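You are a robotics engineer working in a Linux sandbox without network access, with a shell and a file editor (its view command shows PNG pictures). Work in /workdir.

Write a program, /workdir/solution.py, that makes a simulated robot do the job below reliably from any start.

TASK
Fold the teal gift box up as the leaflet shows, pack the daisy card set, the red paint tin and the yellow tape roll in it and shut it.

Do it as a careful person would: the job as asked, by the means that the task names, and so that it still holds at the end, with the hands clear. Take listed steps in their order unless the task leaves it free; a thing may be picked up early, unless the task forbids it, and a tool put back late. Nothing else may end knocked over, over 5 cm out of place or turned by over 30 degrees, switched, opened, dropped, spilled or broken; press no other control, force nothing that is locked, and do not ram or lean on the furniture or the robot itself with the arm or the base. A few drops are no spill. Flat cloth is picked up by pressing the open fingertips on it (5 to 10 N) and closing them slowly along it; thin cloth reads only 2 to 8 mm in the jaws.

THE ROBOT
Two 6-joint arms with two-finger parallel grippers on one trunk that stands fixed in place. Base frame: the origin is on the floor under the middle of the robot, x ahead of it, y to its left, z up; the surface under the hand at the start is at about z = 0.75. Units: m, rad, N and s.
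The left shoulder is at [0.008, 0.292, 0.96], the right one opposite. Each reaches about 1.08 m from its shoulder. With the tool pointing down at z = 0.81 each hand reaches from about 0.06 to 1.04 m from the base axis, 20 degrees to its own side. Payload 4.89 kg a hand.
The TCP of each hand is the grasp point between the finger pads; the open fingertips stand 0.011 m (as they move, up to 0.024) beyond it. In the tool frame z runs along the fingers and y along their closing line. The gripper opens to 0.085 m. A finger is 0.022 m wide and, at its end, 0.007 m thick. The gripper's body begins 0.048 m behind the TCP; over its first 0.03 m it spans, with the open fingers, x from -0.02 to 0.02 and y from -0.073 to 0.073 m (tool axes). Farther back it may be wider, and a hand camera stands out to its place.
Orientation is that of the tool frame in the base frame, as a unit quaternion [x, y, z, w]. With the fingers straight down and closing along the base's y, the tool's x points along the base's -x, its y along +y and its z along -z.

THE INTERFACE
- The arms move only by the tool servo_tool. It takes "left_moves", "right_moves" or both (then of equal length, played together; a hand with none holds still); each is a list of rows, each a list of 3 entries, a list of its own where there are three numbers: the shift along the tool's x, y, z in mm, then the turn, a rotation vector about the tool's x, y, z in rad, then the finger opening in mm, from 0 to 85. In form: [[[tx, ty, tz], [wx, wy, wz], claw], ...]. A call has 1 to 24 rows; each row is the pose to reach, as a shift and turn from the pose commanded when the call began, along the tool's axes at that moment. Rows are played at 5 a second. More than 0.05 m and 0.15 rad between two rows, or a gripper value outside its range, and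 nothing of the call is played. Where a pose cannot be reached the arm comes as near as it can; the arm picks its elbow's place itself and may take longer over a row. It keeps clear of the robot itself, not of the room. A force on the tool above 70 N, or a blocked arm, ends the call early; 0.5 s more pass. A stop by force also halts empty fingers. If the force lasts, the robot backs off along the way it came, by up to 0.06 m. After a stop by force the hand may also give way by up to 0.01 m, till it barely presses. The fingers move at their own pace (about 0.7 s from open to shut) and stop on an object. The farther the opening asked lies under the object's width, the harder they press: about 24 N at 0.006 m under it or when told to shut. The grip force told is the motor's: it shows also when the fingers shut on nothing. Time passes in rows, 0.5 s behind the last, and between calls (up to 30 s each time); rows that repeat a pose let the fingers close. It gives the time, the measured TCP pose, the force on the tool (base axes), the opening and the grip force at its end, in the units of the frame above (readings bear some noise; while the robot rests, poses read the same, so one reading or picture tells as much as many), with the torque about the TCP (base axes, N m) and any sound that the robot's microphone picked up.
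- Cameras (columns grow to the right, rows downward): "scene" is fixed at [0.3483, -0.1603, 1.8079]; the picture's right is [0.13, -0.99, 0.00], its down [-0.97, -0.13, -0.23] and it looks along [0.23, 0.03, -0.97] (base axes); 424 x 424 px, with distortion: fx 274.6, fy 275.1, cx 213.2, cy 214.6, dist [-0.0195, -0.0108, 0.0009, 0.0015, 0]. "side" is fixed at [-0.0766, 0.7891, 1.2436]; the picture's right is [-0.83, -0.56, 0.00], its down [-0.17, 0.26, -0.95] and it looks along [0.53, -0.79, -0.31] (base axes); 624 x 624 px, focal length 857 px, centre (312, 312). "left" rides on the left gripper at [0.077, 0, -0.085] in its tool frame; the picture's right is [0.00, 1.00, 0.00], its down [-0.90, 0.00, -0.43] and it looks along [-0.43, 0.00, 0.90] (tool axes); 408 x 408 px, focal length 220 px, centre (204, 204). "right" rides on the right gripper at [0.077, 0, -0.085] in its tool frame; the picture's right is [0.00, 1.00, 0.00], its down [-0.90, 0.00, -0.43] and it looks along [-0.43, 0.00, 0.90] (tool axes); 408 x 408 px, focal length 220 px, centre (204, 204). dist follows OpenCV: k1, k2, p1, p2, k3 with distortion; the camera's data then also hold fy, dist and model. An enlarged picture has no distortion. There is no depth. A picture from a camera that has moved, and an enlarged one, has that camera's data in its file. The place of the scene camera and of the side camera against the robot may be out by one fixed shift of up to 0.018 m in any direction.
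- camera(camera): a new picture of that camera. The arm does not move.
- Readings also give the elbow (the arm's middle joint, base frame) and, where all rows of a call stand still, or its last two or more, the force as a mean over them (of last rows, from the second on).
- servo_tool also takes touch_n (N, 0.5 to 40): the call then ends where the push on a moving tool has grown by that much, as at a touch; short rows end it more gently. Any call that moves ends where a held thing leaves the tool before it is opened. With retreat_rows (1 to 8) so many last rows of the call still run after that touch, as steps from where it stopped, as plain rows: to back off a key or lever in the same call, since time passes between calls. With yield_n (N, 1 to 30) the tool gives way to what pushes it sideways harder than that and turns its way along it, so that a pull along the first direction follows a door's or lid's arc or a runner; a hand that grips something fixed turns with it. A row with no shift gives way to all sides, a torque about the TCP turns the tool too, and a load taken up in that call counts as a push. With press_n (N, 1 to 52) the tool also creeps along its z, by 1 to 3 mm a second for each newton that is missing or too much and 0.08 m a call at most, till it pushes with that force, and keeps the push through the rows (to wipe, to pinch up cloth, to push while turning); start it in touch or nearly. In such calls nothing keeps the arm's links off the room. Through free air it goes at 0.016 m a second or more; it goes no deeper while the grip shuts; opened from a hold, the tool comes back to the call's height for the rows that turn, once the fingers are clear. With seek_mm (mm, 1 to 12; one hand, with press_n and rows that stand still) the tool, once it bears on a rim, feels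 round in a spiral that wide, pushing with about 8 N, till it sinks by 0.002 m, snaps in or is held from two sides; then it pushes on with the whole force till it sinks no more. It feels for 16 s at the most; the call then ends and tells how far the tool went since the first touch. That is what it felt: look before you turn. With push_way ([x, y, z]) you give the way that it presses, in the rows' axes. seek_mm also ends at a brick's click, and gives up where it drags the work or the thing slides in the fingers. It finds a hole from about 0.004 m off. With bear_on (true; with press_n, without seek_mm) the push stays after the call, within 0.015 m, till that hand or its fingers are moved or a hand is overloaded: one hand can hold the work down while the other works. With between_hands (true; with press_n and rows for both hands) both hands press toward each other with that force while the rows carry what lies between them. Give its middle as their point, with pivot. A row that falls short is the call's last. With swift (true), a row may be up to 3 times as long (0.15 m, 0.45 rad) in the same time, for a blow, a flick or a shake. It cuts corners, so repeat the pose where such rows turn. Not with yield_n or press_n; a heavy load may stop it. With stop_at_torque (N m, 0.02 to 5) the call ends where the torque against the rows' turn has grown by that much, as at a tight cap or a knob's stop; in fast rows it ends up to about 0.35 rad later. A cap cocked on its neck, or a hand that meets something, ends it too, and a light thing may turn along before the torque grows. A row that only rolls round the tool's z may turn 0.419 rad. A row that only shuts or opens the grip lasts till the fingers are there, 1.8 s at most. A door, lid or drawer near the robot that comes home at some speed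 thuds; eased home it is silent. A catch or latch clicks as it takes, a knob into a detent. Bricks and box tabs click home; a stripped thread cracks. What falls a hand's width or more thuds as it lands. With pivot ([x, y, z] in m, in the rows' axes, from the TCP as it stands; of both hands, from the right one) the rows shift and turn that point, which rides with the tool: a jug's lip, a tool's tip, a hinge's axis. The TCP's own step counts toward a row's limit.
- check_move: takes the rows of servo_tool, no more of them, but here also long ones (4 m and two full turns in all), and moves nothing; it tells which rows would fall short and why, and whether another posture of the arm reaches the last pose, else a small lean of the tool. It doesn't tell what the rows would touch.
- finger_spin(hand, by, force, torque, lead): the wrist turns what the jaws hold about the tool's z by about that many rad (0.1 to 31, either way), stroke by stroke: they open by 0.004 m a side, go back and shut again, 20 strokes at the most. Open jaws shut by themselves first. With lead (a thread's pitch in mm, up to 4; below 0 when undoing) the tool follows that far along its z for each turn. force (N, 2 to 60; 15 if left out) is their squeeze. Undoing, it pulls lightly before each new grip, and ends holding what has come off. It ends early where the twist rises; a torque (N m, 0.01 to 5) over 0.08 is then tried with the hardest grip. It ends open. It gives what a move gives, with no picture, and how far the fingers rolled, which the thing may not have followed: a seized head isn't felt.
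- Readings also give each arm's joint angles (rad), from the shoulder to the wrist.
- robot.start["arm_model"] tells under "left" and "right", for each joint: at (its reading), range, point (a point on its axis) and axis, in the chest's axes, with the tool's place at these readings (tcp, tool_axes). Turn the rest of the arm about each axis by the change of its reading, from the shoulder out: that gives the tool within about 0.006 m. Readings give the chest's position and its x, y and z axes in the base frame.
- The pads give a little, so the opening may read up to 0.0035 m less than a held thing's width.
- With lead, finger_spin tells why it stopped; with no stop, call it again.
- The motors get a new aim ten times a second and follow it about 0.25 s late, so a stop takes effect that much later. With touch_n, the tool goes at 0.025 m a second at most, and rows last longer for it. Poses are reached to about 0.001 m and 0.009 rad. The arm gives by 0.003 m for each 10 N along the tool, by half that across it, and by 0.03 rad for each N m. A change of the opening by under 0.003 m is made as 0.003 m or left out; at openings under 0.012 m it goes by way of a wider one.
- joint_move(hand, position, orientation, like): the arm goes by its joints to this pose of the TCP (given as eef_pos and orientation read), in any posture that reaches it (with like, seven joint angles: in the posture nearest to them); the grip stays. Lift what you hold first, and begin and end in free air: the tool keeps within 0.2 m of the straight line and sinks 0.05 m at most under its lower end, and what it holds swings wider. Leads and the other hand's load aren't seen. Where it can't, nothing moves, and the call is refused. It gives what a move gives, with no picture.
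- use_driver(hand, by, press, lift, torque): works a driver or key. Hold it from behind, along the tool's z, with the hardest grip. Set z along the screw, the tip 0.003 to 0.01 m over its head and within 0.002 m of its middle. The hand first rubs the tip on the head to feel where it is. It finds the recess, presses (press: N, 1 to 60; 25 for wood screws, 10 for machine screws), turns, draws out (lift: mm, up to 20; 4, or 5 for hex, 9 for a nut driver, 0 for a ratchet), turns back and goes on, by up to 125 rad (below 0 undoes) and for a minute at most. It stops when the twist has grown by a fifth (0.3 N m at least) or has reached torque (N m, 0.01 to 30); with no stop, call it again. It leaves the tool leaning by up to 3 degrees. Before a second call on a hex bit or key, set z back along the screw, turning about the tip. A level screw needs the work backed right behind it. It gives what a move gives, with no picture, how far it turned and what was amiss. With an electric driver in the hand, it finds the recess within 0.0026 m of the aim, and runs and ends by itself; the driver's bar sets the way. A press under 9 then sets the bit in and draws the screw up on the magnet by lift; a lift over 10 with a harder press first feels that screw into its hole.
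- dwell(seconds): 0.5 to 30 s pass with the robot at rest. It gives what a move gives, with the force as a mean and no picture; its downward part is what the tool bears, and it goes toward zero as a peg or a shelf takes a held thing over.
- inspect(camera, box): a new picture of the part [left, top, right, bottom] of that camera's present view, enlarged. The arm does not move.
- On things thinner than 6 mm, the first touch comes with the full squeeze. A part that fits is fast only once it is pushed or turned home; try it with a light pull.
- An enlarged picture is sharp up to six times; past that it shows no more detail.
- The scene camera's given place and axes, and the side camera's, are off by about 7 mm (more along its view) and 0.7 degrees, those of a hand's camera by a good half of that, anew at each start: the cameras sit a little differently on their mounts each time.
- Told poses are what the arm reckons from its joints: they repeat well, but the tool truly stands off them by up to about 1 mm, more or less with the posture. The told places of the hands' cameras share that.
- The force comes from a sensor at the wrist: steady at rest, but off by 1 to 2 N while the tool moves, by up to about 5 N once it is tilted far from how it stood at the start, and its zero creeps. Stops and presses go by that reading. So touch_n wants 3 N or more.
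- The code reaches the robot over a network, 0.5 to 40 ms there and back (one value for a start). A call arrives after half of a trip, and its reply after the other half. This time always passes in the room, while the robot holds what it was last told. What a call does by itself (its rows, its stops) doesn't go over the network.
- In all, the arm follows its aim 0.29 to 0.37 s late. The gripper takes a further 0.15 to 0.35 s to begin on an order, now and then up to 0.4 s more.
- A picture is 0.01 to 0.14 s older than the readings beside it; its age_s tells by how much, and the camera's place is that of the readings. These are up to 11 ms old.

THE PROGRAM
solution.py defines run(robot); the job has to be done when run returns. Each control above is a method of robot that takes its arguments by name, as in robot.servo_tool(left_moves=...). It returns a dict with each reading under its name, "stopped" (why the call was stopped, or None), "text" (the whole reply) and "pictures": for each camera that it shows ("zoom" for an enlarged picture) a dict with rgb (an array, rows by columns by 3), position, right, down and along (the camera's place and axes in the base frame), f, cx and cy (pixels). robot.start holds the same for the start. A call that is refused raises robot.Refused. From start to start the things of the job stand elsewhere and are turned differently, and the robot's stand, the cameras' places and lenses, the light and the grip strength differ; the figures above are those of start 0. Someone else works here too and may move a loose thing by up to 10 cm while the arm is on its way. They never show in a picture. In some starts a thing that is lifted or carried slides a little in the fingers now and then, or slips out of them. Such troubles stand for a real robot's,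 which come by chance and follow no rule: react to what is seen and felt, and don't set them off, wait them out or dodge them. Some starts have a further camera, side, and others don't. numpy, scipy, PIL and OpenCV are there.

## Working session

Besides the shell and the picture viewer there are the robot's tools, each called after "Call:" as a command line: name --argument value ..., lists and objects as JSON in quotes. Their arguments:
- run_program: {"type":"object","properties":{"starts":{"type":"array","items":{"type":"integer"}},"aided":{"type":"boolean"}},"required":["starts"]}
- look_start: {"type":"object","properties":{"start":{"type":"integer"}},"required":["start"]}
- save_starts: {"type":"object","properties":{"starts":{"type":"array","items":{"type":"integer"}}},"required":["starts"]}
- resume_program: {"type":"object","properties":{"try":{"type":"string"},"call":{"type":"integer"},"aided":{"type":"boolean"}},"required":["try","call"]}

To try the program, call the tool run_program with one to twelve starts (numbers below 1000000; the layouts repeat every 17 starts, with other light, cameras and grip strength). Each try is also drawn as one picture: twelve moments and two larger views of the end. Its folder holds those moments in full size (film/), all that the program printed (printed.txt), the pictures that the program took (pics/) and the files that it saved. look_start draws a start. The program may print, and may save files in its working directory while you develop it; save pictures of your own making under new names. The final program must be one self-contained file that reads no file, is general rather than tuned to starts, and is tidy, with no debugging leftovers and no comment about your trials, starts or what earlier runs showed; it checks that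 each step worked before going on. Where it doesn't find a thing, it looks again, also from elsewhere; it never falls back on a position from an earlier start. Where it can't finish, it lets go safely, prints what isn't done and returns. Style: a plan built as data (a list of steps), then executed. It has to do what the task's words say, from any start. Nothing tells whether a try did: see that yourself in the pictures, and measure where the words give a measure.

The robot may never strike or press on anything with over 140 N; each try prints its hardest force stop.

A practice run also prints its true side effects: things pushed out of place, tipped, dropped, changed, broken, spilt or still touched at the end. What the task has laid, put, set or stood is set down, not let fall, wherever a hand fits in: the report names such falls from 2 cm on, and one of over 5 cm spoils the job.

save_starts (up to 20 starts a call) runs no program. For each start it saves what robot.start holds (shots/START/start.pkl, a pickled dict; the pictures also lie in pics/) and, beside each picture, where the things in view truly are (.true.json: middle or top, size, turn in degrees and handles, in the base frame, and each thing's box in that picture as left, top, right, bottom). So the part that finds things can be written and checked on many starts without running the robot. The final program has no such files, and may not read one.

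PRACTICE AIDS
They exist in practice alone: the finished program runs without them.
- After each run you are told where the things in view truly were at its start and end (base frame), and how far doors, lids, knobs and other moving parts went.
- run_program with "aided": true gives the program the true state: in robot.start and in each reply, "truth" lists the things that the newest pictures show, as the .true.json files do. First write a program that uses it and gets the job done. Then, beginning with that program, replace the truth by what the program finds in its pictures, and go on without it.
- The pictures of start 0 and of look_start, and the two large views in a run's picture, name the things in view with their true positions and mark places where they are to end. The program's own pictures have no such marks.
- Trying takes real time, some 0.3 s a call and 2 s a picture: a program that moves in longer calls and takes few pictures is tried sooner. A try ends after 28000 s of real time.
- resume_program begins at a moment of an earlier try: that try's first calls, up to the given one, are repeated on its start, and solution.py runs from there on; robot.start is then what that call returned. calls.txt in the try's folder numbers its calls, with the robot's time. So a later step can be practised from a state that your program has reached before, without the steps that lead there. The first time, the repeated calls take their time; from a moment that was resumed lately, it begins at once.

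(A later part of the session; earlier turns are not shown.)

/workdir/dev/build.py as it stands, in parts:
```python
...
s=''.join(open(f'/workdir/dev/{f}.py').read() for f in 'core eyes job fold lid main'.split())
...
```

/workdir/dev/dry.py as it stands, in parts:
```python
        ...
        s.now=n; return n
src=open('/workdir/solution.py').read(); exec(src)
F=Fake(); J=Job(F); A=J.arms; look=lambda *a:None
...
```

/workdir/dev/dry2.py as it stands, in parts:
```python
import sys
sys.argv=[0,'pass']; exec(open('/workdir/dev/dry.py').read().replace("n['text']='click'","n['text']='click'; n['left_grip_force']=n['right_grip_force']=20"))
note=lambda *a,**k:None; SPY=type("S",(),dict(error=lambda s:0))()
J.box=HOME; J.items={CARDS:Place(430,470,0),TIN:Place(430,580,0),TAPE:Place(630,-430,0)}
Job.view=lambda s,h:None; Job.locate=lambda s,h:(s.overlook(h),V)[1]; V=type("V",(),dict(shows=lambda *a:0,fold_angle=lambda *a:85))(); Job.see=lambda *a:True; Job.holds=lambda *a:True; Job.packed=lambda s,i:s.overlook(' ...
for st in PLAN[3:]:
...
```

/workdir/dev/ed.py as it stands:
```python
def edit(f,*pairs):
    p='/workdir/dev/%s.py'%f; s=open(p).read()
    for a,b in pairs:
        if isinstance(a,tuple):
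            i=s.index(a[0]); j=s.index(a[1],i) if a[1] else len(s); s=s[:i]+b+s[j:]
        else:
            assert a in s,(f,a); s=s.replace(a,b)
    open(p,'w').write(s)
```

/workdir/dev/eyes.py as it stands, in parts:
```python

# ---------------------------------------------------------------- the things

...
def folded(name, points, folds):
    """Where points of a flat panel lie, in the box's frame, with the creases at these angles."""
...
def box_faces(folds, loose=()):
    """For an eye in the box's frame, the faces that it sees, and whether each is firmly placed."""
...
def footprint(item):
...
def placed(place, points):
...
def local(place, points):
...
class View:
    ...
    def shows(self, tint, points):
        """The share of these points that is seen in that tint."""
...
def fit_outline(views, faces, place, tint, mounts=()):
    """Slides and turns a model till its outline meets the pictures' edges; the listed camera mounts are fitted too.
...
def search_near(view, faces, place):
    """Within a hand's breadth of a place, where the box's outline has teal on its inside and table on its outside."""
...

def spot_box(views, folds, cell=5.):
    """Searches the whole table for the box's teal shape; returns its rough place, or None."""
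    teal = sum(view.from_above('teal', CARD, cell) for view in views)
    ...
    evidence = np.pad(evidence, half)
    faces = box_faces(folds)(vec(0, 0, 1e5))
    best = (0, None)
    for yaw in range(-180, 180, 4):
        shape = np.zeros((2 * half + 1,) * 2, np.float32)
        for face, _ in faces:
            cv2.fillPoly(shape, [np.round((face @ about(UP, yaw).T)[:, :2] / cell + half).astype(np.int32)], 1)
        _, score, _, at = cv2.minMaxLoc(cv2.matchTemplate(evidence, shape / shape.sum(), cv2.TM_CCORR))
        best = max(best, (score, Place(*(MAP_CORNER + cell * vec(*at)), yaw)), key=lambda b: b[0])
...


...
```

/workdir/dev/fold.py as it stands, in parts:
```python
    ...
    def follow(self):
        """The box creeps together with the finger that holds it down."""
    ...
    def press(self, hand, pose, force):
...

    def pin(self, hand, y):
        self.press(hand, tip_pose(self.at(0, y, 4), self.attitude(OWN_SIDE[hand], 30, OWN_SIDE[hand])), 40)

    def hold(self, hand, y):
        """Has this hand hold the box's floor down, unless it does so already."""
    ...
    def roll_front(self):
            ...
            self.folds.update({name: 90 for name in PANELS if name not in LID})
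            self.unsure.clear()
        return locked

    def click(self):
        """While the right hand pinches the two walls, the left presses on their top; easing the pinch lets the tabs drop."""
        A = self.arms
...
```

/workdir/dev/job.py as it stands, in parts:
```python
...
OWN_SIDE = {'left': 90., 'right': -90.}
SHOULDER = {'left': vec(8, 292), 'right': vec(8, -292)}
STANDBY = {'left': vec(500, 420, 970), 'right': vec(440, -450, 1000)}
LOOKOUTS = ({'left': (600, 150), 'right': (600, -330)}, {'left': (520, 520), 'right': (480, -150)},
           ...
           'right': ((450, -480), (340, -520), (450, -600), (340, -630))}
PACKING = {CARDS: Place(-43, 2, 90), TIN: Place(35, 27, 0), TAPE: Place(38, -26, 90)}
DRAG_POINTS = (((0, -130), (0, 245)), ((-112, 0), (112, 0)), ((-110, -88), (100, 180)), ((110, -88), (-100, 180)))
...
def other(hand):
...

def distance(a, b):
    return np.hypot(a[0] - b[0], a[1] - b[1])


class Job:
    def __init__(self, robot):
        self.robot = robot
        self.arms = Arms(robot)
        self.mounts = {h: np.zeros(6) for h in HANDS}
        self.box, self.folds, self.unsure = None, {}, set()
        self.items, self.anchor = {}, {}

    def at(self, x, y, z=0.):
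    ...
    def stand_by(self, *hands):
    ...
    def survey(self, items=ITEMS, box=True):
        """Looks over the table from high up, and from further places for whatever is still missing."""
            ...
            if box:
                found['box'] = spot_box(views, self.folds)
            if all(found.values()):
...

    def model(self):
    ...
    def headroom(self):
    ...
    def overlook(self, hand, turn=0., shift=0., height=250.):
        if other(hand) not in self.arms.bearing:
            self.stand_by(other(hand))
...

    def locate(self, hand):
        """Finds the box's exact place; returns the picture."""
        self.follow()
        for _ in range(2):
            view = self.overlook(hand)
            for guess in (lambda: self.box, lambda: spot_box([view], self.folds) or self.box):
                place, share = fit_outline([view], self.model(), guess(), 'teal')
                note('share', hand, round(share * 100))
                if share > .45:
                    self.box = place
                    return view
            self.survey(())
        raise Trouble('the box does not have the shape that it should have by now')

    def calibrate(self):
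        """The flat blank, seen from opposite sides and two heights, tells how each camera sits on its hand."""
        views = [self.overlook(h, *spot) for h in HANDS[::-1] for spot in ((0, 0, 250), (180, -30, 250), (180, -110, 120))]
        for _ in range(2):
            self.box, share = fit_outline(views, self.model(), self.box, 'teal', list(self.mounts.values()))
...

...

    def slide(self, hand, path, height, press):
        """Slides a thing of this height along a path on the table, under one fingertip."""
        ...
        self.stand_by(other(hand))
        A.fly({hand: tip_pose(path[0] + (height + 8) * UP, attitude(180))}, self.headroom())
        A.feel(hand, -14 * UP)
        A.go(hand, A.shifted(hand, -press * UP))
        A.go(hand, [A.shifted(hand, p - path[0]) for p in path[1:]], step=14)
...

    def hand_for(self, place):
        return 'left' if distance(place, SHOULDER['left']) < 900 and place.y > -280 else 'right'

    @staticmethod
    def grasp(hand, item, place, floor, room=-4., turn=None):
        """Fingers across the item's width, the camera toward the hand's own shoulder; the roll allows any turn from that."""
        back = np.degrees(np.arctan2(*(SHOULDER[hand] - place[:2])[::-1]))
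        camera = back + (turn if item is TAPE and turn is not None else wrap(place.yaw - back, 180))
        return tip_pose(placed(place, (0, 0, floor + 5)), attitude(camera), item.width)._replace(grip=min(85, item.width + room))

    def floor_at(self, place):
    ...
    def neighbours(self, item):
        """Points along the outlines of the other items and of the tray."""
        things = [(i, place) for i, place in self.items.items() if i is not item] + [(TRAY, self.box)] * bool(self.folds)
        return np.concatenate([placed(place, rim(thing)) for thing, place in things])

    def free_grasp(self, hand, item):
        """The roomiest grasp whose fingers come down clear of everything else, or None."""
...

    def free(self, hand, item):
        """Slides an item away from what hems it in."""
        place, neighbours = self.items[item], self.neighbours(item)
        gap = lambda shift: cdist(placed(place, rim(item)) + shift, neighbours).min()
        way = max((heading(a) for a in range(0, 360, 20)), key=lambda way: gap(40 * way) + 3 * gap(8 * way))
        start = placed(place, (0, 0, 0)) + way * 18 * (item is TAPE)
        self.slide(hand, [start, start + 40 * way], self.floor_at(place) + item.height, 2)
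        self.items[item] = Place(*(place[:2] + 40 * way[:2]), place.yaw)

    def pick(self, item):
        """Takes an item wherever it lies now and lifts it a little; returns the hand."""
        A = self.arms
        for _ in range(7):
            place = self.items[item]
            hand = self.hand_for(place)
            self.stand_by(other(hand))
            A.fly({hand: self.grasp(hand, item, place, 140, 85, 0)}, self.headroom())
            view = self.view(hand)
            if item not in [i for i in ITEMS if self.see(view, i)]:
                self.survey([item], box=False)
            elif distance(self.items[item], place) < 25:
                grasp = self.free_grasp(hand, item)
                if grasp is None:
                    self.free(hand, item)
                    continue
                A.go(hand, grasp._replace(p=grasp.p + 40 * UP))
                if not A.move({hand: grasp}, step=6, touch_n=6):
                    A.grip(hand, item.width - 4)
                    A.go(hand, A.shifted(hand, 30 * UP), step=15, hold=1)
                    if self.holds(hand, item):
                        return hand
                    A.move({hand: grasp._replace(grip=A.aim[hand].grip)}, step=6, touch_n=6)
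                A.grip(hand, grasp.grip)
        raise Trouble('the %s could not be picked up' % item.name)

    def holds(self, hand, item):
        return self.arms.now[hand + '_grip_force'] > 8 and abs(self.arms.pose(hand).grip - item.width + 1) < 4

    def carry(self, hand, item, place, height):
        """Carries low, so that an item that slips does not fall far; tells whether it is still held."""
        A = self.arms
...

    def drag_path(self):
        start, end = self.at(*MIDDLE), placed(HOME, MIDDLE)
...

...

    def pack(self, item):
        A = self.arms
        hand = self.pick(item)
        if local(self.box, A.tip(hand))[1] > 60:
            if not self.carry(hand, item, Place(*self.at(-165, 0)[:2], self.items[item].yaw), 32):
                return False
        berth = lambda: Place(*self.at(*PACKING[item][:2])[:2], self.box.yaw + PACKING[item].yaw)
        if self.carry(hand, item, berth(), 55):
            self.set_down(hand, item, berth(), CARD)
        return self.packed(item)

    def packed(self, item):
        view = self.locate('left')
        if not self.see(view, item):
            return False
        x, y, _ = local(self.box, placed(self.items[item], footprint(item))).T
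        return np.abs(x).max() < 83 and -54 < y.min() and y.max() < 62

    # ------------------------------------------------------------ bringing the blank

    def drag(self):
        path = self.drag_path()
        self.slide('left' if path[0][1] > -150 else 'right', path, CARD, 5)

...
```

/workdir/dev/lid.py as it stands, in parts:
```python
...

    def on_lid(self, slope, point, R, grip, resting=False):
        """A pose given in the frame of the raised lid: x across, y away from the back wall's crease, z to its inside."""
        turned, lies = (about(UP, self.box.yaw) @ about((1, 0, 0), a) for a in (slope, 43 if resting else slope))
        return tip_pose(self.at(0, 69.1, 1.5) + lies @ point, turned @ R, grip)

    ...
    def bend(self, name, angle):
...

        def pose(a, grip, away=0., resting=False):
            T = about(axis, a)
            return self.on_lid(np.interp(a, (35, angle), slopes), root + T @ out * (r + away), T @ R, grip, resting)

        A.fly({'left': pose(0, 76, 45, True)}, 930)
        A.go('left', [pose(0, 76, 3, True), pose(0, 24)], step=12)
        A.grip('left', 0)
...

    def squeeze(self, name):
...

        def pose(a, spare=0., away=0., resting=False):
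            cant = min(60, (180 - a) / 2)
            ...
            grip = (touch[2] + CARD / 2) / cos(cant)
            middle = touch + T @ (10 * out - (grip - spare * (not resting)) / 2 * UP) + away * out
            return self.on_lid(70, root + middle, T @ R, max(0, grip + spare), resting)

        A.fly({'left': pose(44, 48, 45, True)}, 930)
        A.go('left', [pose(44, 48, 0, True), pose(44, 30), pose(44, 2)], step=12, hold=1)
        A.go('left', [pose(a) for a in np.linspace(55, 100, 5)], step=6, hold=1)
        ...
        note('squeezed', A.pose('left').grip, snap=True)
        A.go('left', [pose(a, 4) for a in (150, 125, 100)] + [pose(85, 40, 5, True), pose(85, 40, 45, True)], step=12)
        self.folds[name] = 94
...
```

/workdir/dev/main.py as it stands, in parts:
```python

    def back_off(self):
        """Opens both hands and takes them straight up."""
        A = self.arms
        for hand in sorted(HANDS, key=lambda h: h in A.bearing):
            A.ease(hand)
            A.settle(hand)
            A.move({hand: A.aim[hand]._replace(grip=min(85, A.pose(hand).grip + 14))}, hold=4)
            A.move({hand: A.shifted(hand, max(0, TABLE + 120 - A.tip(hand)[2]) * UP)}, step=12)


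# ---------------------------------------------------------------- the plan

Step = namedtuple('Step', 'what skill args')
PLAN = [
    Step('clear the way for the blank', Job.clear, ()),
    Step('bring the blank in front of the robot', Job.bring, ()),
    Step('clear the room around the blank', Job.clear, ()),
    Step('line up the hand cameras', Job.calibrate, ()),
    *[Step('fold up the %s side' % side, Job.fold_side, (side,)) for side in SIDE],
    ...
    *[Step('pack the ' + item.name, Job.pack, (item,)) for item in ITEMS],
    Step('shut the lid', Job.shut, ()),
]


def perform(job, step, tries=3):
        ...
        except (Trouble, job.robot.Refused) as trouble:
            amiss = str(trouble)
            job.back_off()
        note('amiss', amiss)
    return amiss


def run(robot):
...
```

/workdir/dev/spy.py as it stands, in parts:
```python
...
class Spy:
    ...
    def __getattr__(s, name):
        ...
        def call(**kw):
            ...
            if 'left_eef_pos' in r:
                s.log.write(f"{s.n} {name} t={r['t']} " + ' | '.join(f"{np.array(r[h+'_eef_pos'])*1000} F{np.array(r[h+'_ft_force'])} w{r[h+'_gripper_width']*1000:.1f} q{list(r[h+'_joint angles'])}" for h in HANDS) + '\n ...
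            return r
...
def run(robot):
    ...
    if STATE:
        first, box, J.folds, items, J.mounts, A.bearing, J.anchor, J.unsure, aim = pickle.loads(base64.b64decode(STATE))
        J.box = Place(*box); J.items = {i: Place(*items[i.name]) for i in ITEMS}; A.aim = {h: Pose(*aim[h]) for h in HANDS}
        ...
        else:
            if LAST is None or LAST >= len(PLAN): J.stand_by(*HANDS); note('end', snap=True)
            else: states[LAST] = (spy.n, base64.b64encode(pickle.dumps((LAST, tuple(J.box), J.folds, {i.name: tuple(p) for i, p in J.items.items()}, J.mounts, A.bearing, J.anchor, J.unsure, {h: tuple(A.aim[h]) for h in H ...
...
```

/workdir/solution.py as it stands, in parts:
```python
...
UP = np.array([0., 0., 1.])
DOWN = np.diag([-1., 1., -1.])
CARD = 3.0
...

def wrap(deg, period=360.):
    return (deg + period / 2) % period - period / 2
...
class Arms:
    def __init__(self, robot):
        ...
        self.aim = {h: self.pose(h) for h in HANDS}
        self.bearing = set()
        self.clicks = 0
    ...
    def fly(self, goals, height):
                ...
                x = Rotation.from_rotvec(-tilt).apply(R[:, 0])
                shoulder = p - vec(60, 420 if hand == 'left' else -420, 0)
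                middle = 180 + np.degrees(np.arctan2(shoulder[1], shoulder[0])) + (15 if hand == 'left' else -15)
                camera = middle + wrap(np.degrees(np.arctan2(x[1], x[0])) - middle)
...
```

```bash
cd /workdir; cat > /tmp/ed2.py <<'EOF'
import sys; sys.path.insert(0,'/workdir/dev')
from ed import edit
edit('eyes',
("def spot_box(views, folds, cell=5.):\n    \"\"\"Searches the whole table for the box's teal shape;", "def spot_blank(views, cell=5.):\n    \"\"\"Searches the whole table for the flat blank;"),
("    faces = box_faces(folds)(vec(0, 0, 1e5))\n", ""),
("""        for face, _ in faces:
            cv2.fillPoly(shape, [np.round((face @ about(UP, yaw).T)[:, :2] / cell + half).astype(np.int32)], 1)
""","""        for panel in PANELS.values():
            cv2.fillPoly(shape, [np.round(panel.outline @ about(UP, yaw)[:2, :2].T / cell + half).astype(np.int32)], 1)
"""))
edit('core',
("shoulder = p - vec(60, 420 if hand == 'left' else -420, 0)\n                middle = 180 + np.degrees(np.arctan2(shoulder[1], shoulder[0])) + (15 if hand == 'left' else -15)",
 "middle = bearing(p, SHOULDER[hand]) + (15 if hand == 'left' else -15)"),
("DOWN = np.diag", "SHOULDER = {'left': (60., 420.), 'right': (60., -420.)}\nDOWN = np.diag"),
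("def wrap(", """def distance(a, b):
    return np.hypot(a[0] - b[0], a[1] - b[1])


def bearing(a, b):
    \"\"\"The heading from a to b, from 0 to 360 degrees.\"\"\"
    return np.degrees(np.arctan2(b[1] - a[1], b[0] - a[0])) % 360


def wrap("""),
("self.bearing", "self.pressing"))
for f in ('job','fold','main','spy'):
    p='/workdir/dev/%s.py'%f; s=open(p).read().replace('A.bearing','A.pressing').replace('arms.bearing','arms.pressing'); open(p,'w').write(s)
edit('job',
("SHOULDER = {'left': vec(8, 292), 'right': vec(8, -292)}\n", "ELBOW_ROOM = 290.\n"),
("def distance(a, b):\n    return np.hypot(a[0] - b[0], a[1] - b[1])\n\n\n", ""),
("        self.items, self.anchor = {}, {}\n", "        self.items, self.anchor, self.loaded = {}, {}, set()\n"),
("spot_box(views, self.folds)", "spot_blank(views)"),
(("    def locate(self, hand):", "    def calibrate"), '''    def locate(self, hand):
        """Finds the box's exact place, from higher up if it is not where it was; returns the picture."""
        self.follow()
        for height in (250, 400, 250):
            view = self.overlook(hand, height=height)
            place, share = fit_outline([view], self.model(), self.box, 'teal')
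            if share < .55:
                place, share = fit_outline([view], self.model(), search_near(view, self.model(), self.box), 'teal')
            note('share', hand, round(share * 100))
            if share > .4:
                self.box = place
                if height == 250:
                    return view
            elif height > 250 and not self.folds:
                self.survey(())
        raise Trouble('the box was not found in the shape that it should have by now')

'''),
("        A.fly({hand: tip_pose(path[0] + (height + 8) * UP, attitude(180))}, self.headroom())\n        A.feel(hand, -14 * UP)\n",
 """        lean = np.clip((ELBOW_ROOM + 15 - distance(path[0], SHOULDER[hand])) / 3.5, 0, 30)
        R = attitude(180, lean, bearing(SHOULDER[hand], path[0]))
        A.fly({hand: tip_pose(path[0] + (height + above) * UP, R)}, self.headroom())
        A.feel(hand, -(above + 6) * UP)
"""),
("def slide(self, hand, path, height, press):", "def slide(self, hand, path, height, press, above=8.):"),
("distance(place, SHOULDER['left']) < 900 and place.y > -280", "distance(place, SHOULDER['left']) < 900 and place.y > -250"),
("        back = np.degrees(np.arctan2(*(SHOULDER[hand] - place[:2])[::-1]))\n", "        back = bearing(place, SHOULDER[hand]) + (15 if hand == 'left' else -15)\n"),
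("room=-4.", "room=-SQUEEZE"),
("ELBOW_ROOM = 290.\n", "ELBOW_ROOM = 290.\nSQUEEZE = 5.\n"),
("+ [(TRAY, self.box)] * bool(self.folds)", "+ [(t, self.box) for t in TRAY if self.folds]"),
(("    def free(self, hand, item):", "    def drag_path"), '''    def free(self, hand, item):
        """Slides an item away from what hems it in, and from the shoulder."""
        place, neighbours = self.items[item], self.neighbours(item)
        length = 20 if self.floor_at(place) else 45

        def merit(way):
            gaps = [min(30, cdist(placed(place, rim(item)) + step * way, neighbours).min()) for step in (8, length)]
            return 3 * gaps[0] + gaps[1] + min(ELBOW_ROOM + 40, distance(place[:2] + length * way[:2], SHOULDER[hand]))

        way = max((heading(a) for a in range(0, 360, 20)), key=merit)
        start = placed(place, (0, 0, 0)) + way * 18 * (item is TAPE)
        self.slide(hand, [start, start + length * way], self.floor_at(place) + item.height, 2, 30)
        self.items[item] = Place(*(place[:2] + length * way[:2]), place.yaw)

    def pick(self, item):
        """Takes an item wherever it lies now and lifts it a little; returns the hand."""
        A = self.arms
        for _ in range(7):
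            place = self.items[item]
            hand = self.hand_for(place)
            self.stand_by(other(hand))
            A.fly({hand: self.grasp(hand, item, place._replace(x=max(place.x, 320)), 140, 85, 0)}, self.headroom())
            view = self.view(hand)
            if item not in [i for i in ITEMS if self.see(view, i)]:
                self.survey([item], box=False)
            elif distance(self.items[item], place) < 25:
                grasp = self.free_grasp(hand, item)
                if grasp is None or distance(grasp.p, SHOULDER[hand]) < ELBOW_ROOM:
                    self.free(hand, item)
                    continue
                A.go(hand, grasp._replace(p=grasp.p + 45 * UP))
                if not A.move({hand: grasp}, step=6, touch_n=6):
                    A.grip(hand, item.width - SQUEEZE)
                    A.go(hand, A.shifted(hand, 30 * UP), step=15, hold=1)
                    if self.holds(hand, item):
                        self.loaded.add(hand)
                        return hand
                    A.move({hand: grasp._replace(grip=A.aim[hand].grip)}, step=6, touch_n=6)
                A.grip(hand, grasp.grip)
        raise Trouble('the %s could not be picked up' % item.name)

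    def holds(self, hand, item):
        return abs(self.arms.pose(hand).grip - item.width) < SQUEEZE - 2

    def carry(self, hand, item, place, height):
        """Carries low, so that an item that slips does not fall far; tells whether it is still held."""
        self.arms.fly({hand: self.grasp(hand, item, place, height)}, TABLE + height)
        if not self.holds(hand, item):
            self.loaded.discard(hand)
        return hand in self.loaded

    def set_down(self, hand, item, place, floor):
        """Lowers till the item stands and lets go; tells whether it stood at the expected level."""
        A = self.arms
        goal = self.grasp(hand, item, place, floor)
        if not A.move({hand: goal._replace(p=goal.p + 30 * UP)}, step=15):
            A.move({hand: goal._replace(p=goal.p - 8 * UP)}, step=4, touch_n=4)
        level = A.pose(hand).p[2] - goal.p[2]
        note('set', level, A.pose(hand).grip, A.now[hand + '_grip_force'])
        held = self.holds(hand, item)
        A.grip(hand, item.width + 6)
        self.loaded.discard(hand)
        A.go(hand, A.shifted(hand, 55 * UP), step=15)
        self.items[item] = place
        return held and level < 12

'''),
(("    def pack(self, item):", "    # ------------------------------------------------------------ bringing"), '''    def pack(self, item):
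        """Carries an item low round the open lid, then over the wall to its berth."""
        hand = self.pick(item)
        x, y, _ = local(self.box, self.arms.tip(hand))
        if abs(x) < 90 and abs(y) < 70:
            route = []
        elif y > 0:
            route = [(np.sign(x) * 175, min(y, 320)), (np.sign(x) * 175, 0)]
        else:
            route = [(np.clip(x, -175, 175), max(y, -150))]
        berth = Place(*self.at(*BERTHS[item][:2])[:2], self.box.yaw + BERTHS[item].yaw)
        laid = (all(self.carry(hand, item, Place(*self.at(*point)[:2], self.items[item].yaw), 32) for point in route)
                and self.carry(hand, item, berth, 55) and self.set_down(hand, item, berth, CARD))
        return self.packed(self.locate('left'), item) and laid

    def packed(self, view, item):
        if not self.see(view, item):
            return False
        x, y, _ = local(self.box, placed(self.items[item], footprint(item))).T
        return np.abs(x).max() < 83 and -54 < y.min() and y.max() < 62

'''),
("PACKING = ", "BERTHS = "))
edit('fold',
("    def pin(self, hand, y):\n        self.press(hand, tip_pose(self.at(0, y, 4), self.attitude(OWN_SIDE[hand], 30, OWN_SIDE[hand])), 40)",
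 """    def pin(self, hand, y):
        \"\"\"Once the tray stands, the fingers are spread, so that work on the lid cannot turn it.\"\"\"
        spread = 60 if self.folds.get('front wall') == 90 else 0
        self.press(hand, tip_pose(self.at(0, y, 4), self.attitude(OWN_SIDE[hand], 30, OWN_SIDE[hand]), spread), 40)"""))
edit('lid',
("def on_lid(self, slope, point, R, grip, resting=False):", "def on_lid(self, slope, point, R, grip, lies=None):"),
("(slope, 43 if resting else slope))\n        return tip_pose(self.at(0, 69.1, 1.5) + lies @ point", "(slope, lies or slope))\n        return tip_pose(self.at(0, 69.1, 1.5) + lies @ point"),
("""        self.locate('left')
        return True

    def lid_flap""", """        wing_edges = vec(*[(x, y, CARD) for x in (-117.4, 117.4) for y in range(165, 196, 10)])
        view = self.locate('left')
        return view.shows('teal', placed(self.box, folded('lid', wing_edges, {'back wall': 33}))) > .7

    def lid_flap"""),
("def pose(a, grip, away=0., resting=False):", "def pose(a, grip, away=0., lies=None):"),
("T @ R, grip, resting)", "T @ R, grip, lies)"),
("pose(0, 76, 45, True)", "pose(0, 76, 45, 40)"),("pose(0, 76, 3, True)", "pose(0, 76, 3, 40)"),
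("def pose(a, spare=0., away=0., resting=False):", "def pose(a, spare=0., away=0., lies=None):"),
("spare * (not resting)", "spare * (not lies)"),("max(0, grip + spare), resting)", "max(0, grip + spare), lies)"),
("pose(44, 48, 45, True)", "pose(44, 52, 45, 28)"),
("[pose(44, 48, 0, True), pose(44, 30), pose(44, 2)]", "[pose(44, 52, 0, lies) for lies in (28, 43, 56)] + [pose(44, 30), pose(44, 2)]"),
("[pose(85, 40, 5, True), pose(85, 40, 45, True)]", "[pose(85, 40, 5, 40), pose(85, 40, 45, 36)]"),
("""        self.locate('left')
        before = lambda""", """        view = self.locate('left')
        before = lambda"""),
("""        self.unsure.clear()
        self.locate('left')
        return True""", """        self.unsure.clear()
        self.locate('left')
        gap = self.overlook('left', 90, 20, 170).shows('teal', self.at(88, np.arange(-55, -14, 10.), 52))
        note('gap', gap * 100)
        return gap < .3"""))
edit('lid',("        view = self.locate('left')\n        before","        self.locate('left')\n        before"))
edit('main',
(("    def back_off(self):", "# ------"), '''    def back_off(self):
        """Sets down what is carried, opens both hands and takes them straight up."""
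        A = self.arms
        for hand in sorted(HANDS, key=lambda h: h in A.pressing):
            A.ease(hand)
            if hand in self.loaded:
                self.loaded.remove(hand)
                A.feel(hand, (TABLE - A.tip(hand)[2]) * UP, step=5)
            A.aim[hand] = A.pose(hand)
            A.move({hand: A.aim[hand]._replace(grip=min(85, A.aim[hand].grip + 14))}, hold=4)
            A.move({hand: A.shifted(hand, max(0, TABLE + 120 - A.tip(hand)[2]) * UP)}, step=12)

    def retire(self):
        self.stand_by(*HANDS)
        return True


'''),
("    Step('shut the lid', Job.shut, ()),\n", "    Step('shut the lid', Job.shut, ()),\n    Step('take the hands clear', Job.retire, ()),\n"),
("            amiss = str(trouble)\n            job.back_off()\n        note('amiss', amiss)\n", "            amiss = str(trouble)\n        note('amiss', amiss)\n        job.back_off()\n"),
("""            job.back_off()
            print('Not done: %s (%s).' % (', '.join(s.what for s in PLAN[number:]), amiss))
            break
    job.stand_by(*HANDS)
""","""            perform(job, PLAN[-1])
            print('Not done: %s (%s).' % (', '.join(s.what for s in PLAN[number:-1]), amiss))
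            return
"""))
edit('spy',("w{r[h+'_gripper_width']*1000:.1f} q","w{r[h+'_gripper_width']*1000:.1f} g{r[h+'_grip_force']} q"),("J.stand_by(*HANDS); note('end'","note('end'"))
EOF
python3 /tmp/ed2.py; python3 dev/build.py tries=2; sed -i "s/Job.packed=lambda s,i:s.overlook('left')/Job.packed=lambda *a:True/" dev/dry2.py; sed -i "s/src=open('\/workdir\/solution.py').read(); exec(src)/src=open('\/workdir\/solution.py').read().split('LAST=')[0]; exec(src)/" dev/dry.py; python3 dev/dry2.py 2>&1 | tail -24
```

```text
fold up the right side left   t=186 q2>0.20 q4 0.44..1.72 q5 0.97..2.23 q6 1.39..1.57 q7 -1.37..-1.23 err 0.000 wrist x<0.82 y>0.06 z>0.89 gap 0.10
d in the left back ear left   t=199 q2>0.17 q4 1.72..2.23 q5 1.92..2.58 q6 1.57..1.57 q7 -1.35..-1.15 err 0.000 wrist x<0.57 y>0.09 z>0.93 gap 0.14
 in the right back ear left   t=212 q2>0.20 q4 1.38..1.72 q5 1.92..2.31 q6 1.57..1.57 q7 -1.35..-1.26 err 0.000 wrist x<0.72 y>0.09 z>0.93 gap 0.14
 in the left front ear left   t=241 q2>0.20 q4 1.72..2.02 q5 1.92..2.70 q6 1.05..1.57 q7 -1.41..-1.35 err 0.000 wrist x<0.57 y>0.16 z>0.89 gap 0.15
 in the left front ear right  t=241 q2>0.32 q4 1.49..2.06 q5 1.87..2.72 q6 1.08..1.57 q7 -1.20..-0.99 err 0.000 wrist x<0.57 y>-0.26 z>0.90 gap 0.15
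in the right front ear right  t=254 q2>0.37 q4 1.21..1.49 q5 1.87..2.23 q6 1.57..1.57 q7 -1.23..-1.13 err 0.000 wrist x<0.72 y>-0.21 z>0.93 gap 0.15
  raise the front wall left   t=291 q2>0.33 q4 1.84..2.02 q5 2.17..2.70 q6 1.05..1.57 q7 -1.41..-1.08 err 0.000 wrist x<0.57 y>0.04 z>0.89 gap 0.13
  raise the front wall right  t=291 q2>0.31 q4 1.49..2.09 q5 1.87..2.76 q6 0.79..1.57 q7 -1.17..0.41 err 0.000 wrist x<0.57 y>-0.42 z>0.89 gap 0.16
er till its tabs click left   t=311 q2>0.51 q4 2.01..2.02 q5 2.60..2.67 q6 1.05..1.05 q7 -1.41..-1.41 err 0.000 wrist x<0.57 y>0.16 z>0.90 gap 0.16
er till its tabs click right  t=311 q2>0.29 q4 1.54..2.10 q5 1.88..2.78 q6 0.77..1.57 q7 -1.17..0.45 err 0.000 wrist x<0.57 y>-0.43 z>0.89 gap 0.15
   raise the back wall left   t=351 q2>-0.10 q4 1.60..2.12 q5 1.87..2.53 q6 0.81..1.70 q7 -1.41..0.44 err 0.000 wrist x<0.57 y>0.05 z>0.89 gap 0.13
   raise the back wall right  t=351 q2>0.34 q4 1.54..1.81 q5 1.88..2.75 q6 1.09..1.57 q7 -1.17..0.45 err 0.000 wrist x<0.57 y>-0.23 z>0.89 gap 0.33
    bend the left wing left   t=368 q2>-0.38 q4 1.69..2.73 q5 1.91..3.05 q6 1.05..1.57 q7 -1.31..2.19 err 0.000 wrist x<0.57 y>0.14 z>0.97 gap 0.23
 fold in the left wing left   t=387 q2>-0.28 q4 2.19..2.63 q5 2.15..2.88 q6 0.90..1.45 q7 -1.36..1.43 err 0.000 wrist x<0.45 y>0.16 z>0.93 gap 0.25
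   bend the right wing left   t=403 q2>-0.27 q4 1.12..2.59 q5 1.40..2.62 q6 0.93..1.44 q7 -1.90..-0.20 err 0.000 wrist x<0.78 y>0.16 z>0.97 gap 0.23
fold in the right wing left   t=422 q2>0.53 q4 1.31..1.67 q5 1.64..1.97 q6 0.94..1.37 q7 -0.98..0.89 err 0.000 wrist x<0.74 y>0.16 z>0.93 gap 0.25
      fold in the flap left   t=438 q2>0.15 q4 1.37..2.07 q5 1.58..2.24 q6 1.02..2.24 q7 -0.28..0.57 err 0.000 wrist x<0.74 y>0.10 z>0.97 gap 0.18
Traceback (most recent call last):
  File "/workdir/dev/dry2.py", line 7, in <module>
    st.skill(J,*st.args); F.report(st.what[-22:].rjust(22)+' ')
    ~~~~~~~~^^^^^^^^^^^^
  File "<string>", line 708, in pack
  File "<string>", line 648, in pick
Trouble: the daisy card set could not be picked up
```

```bash
cd /workdir; python3 - <<'EOF'
import sys; sys.path.insert(0,'/workdir/dev')
from ed import edit
edit('job',("return 'left' if distance(place, SHOULDER['left']) < 900 and place.y > -250 else 'right'","return 'left' if place.y > 0 or place.y > -250 and distance(place, SHOULDER['left']) < 850 else 'right'"))
EOF
python3 dev/build.py tries=2
```

```text
(no output)
```

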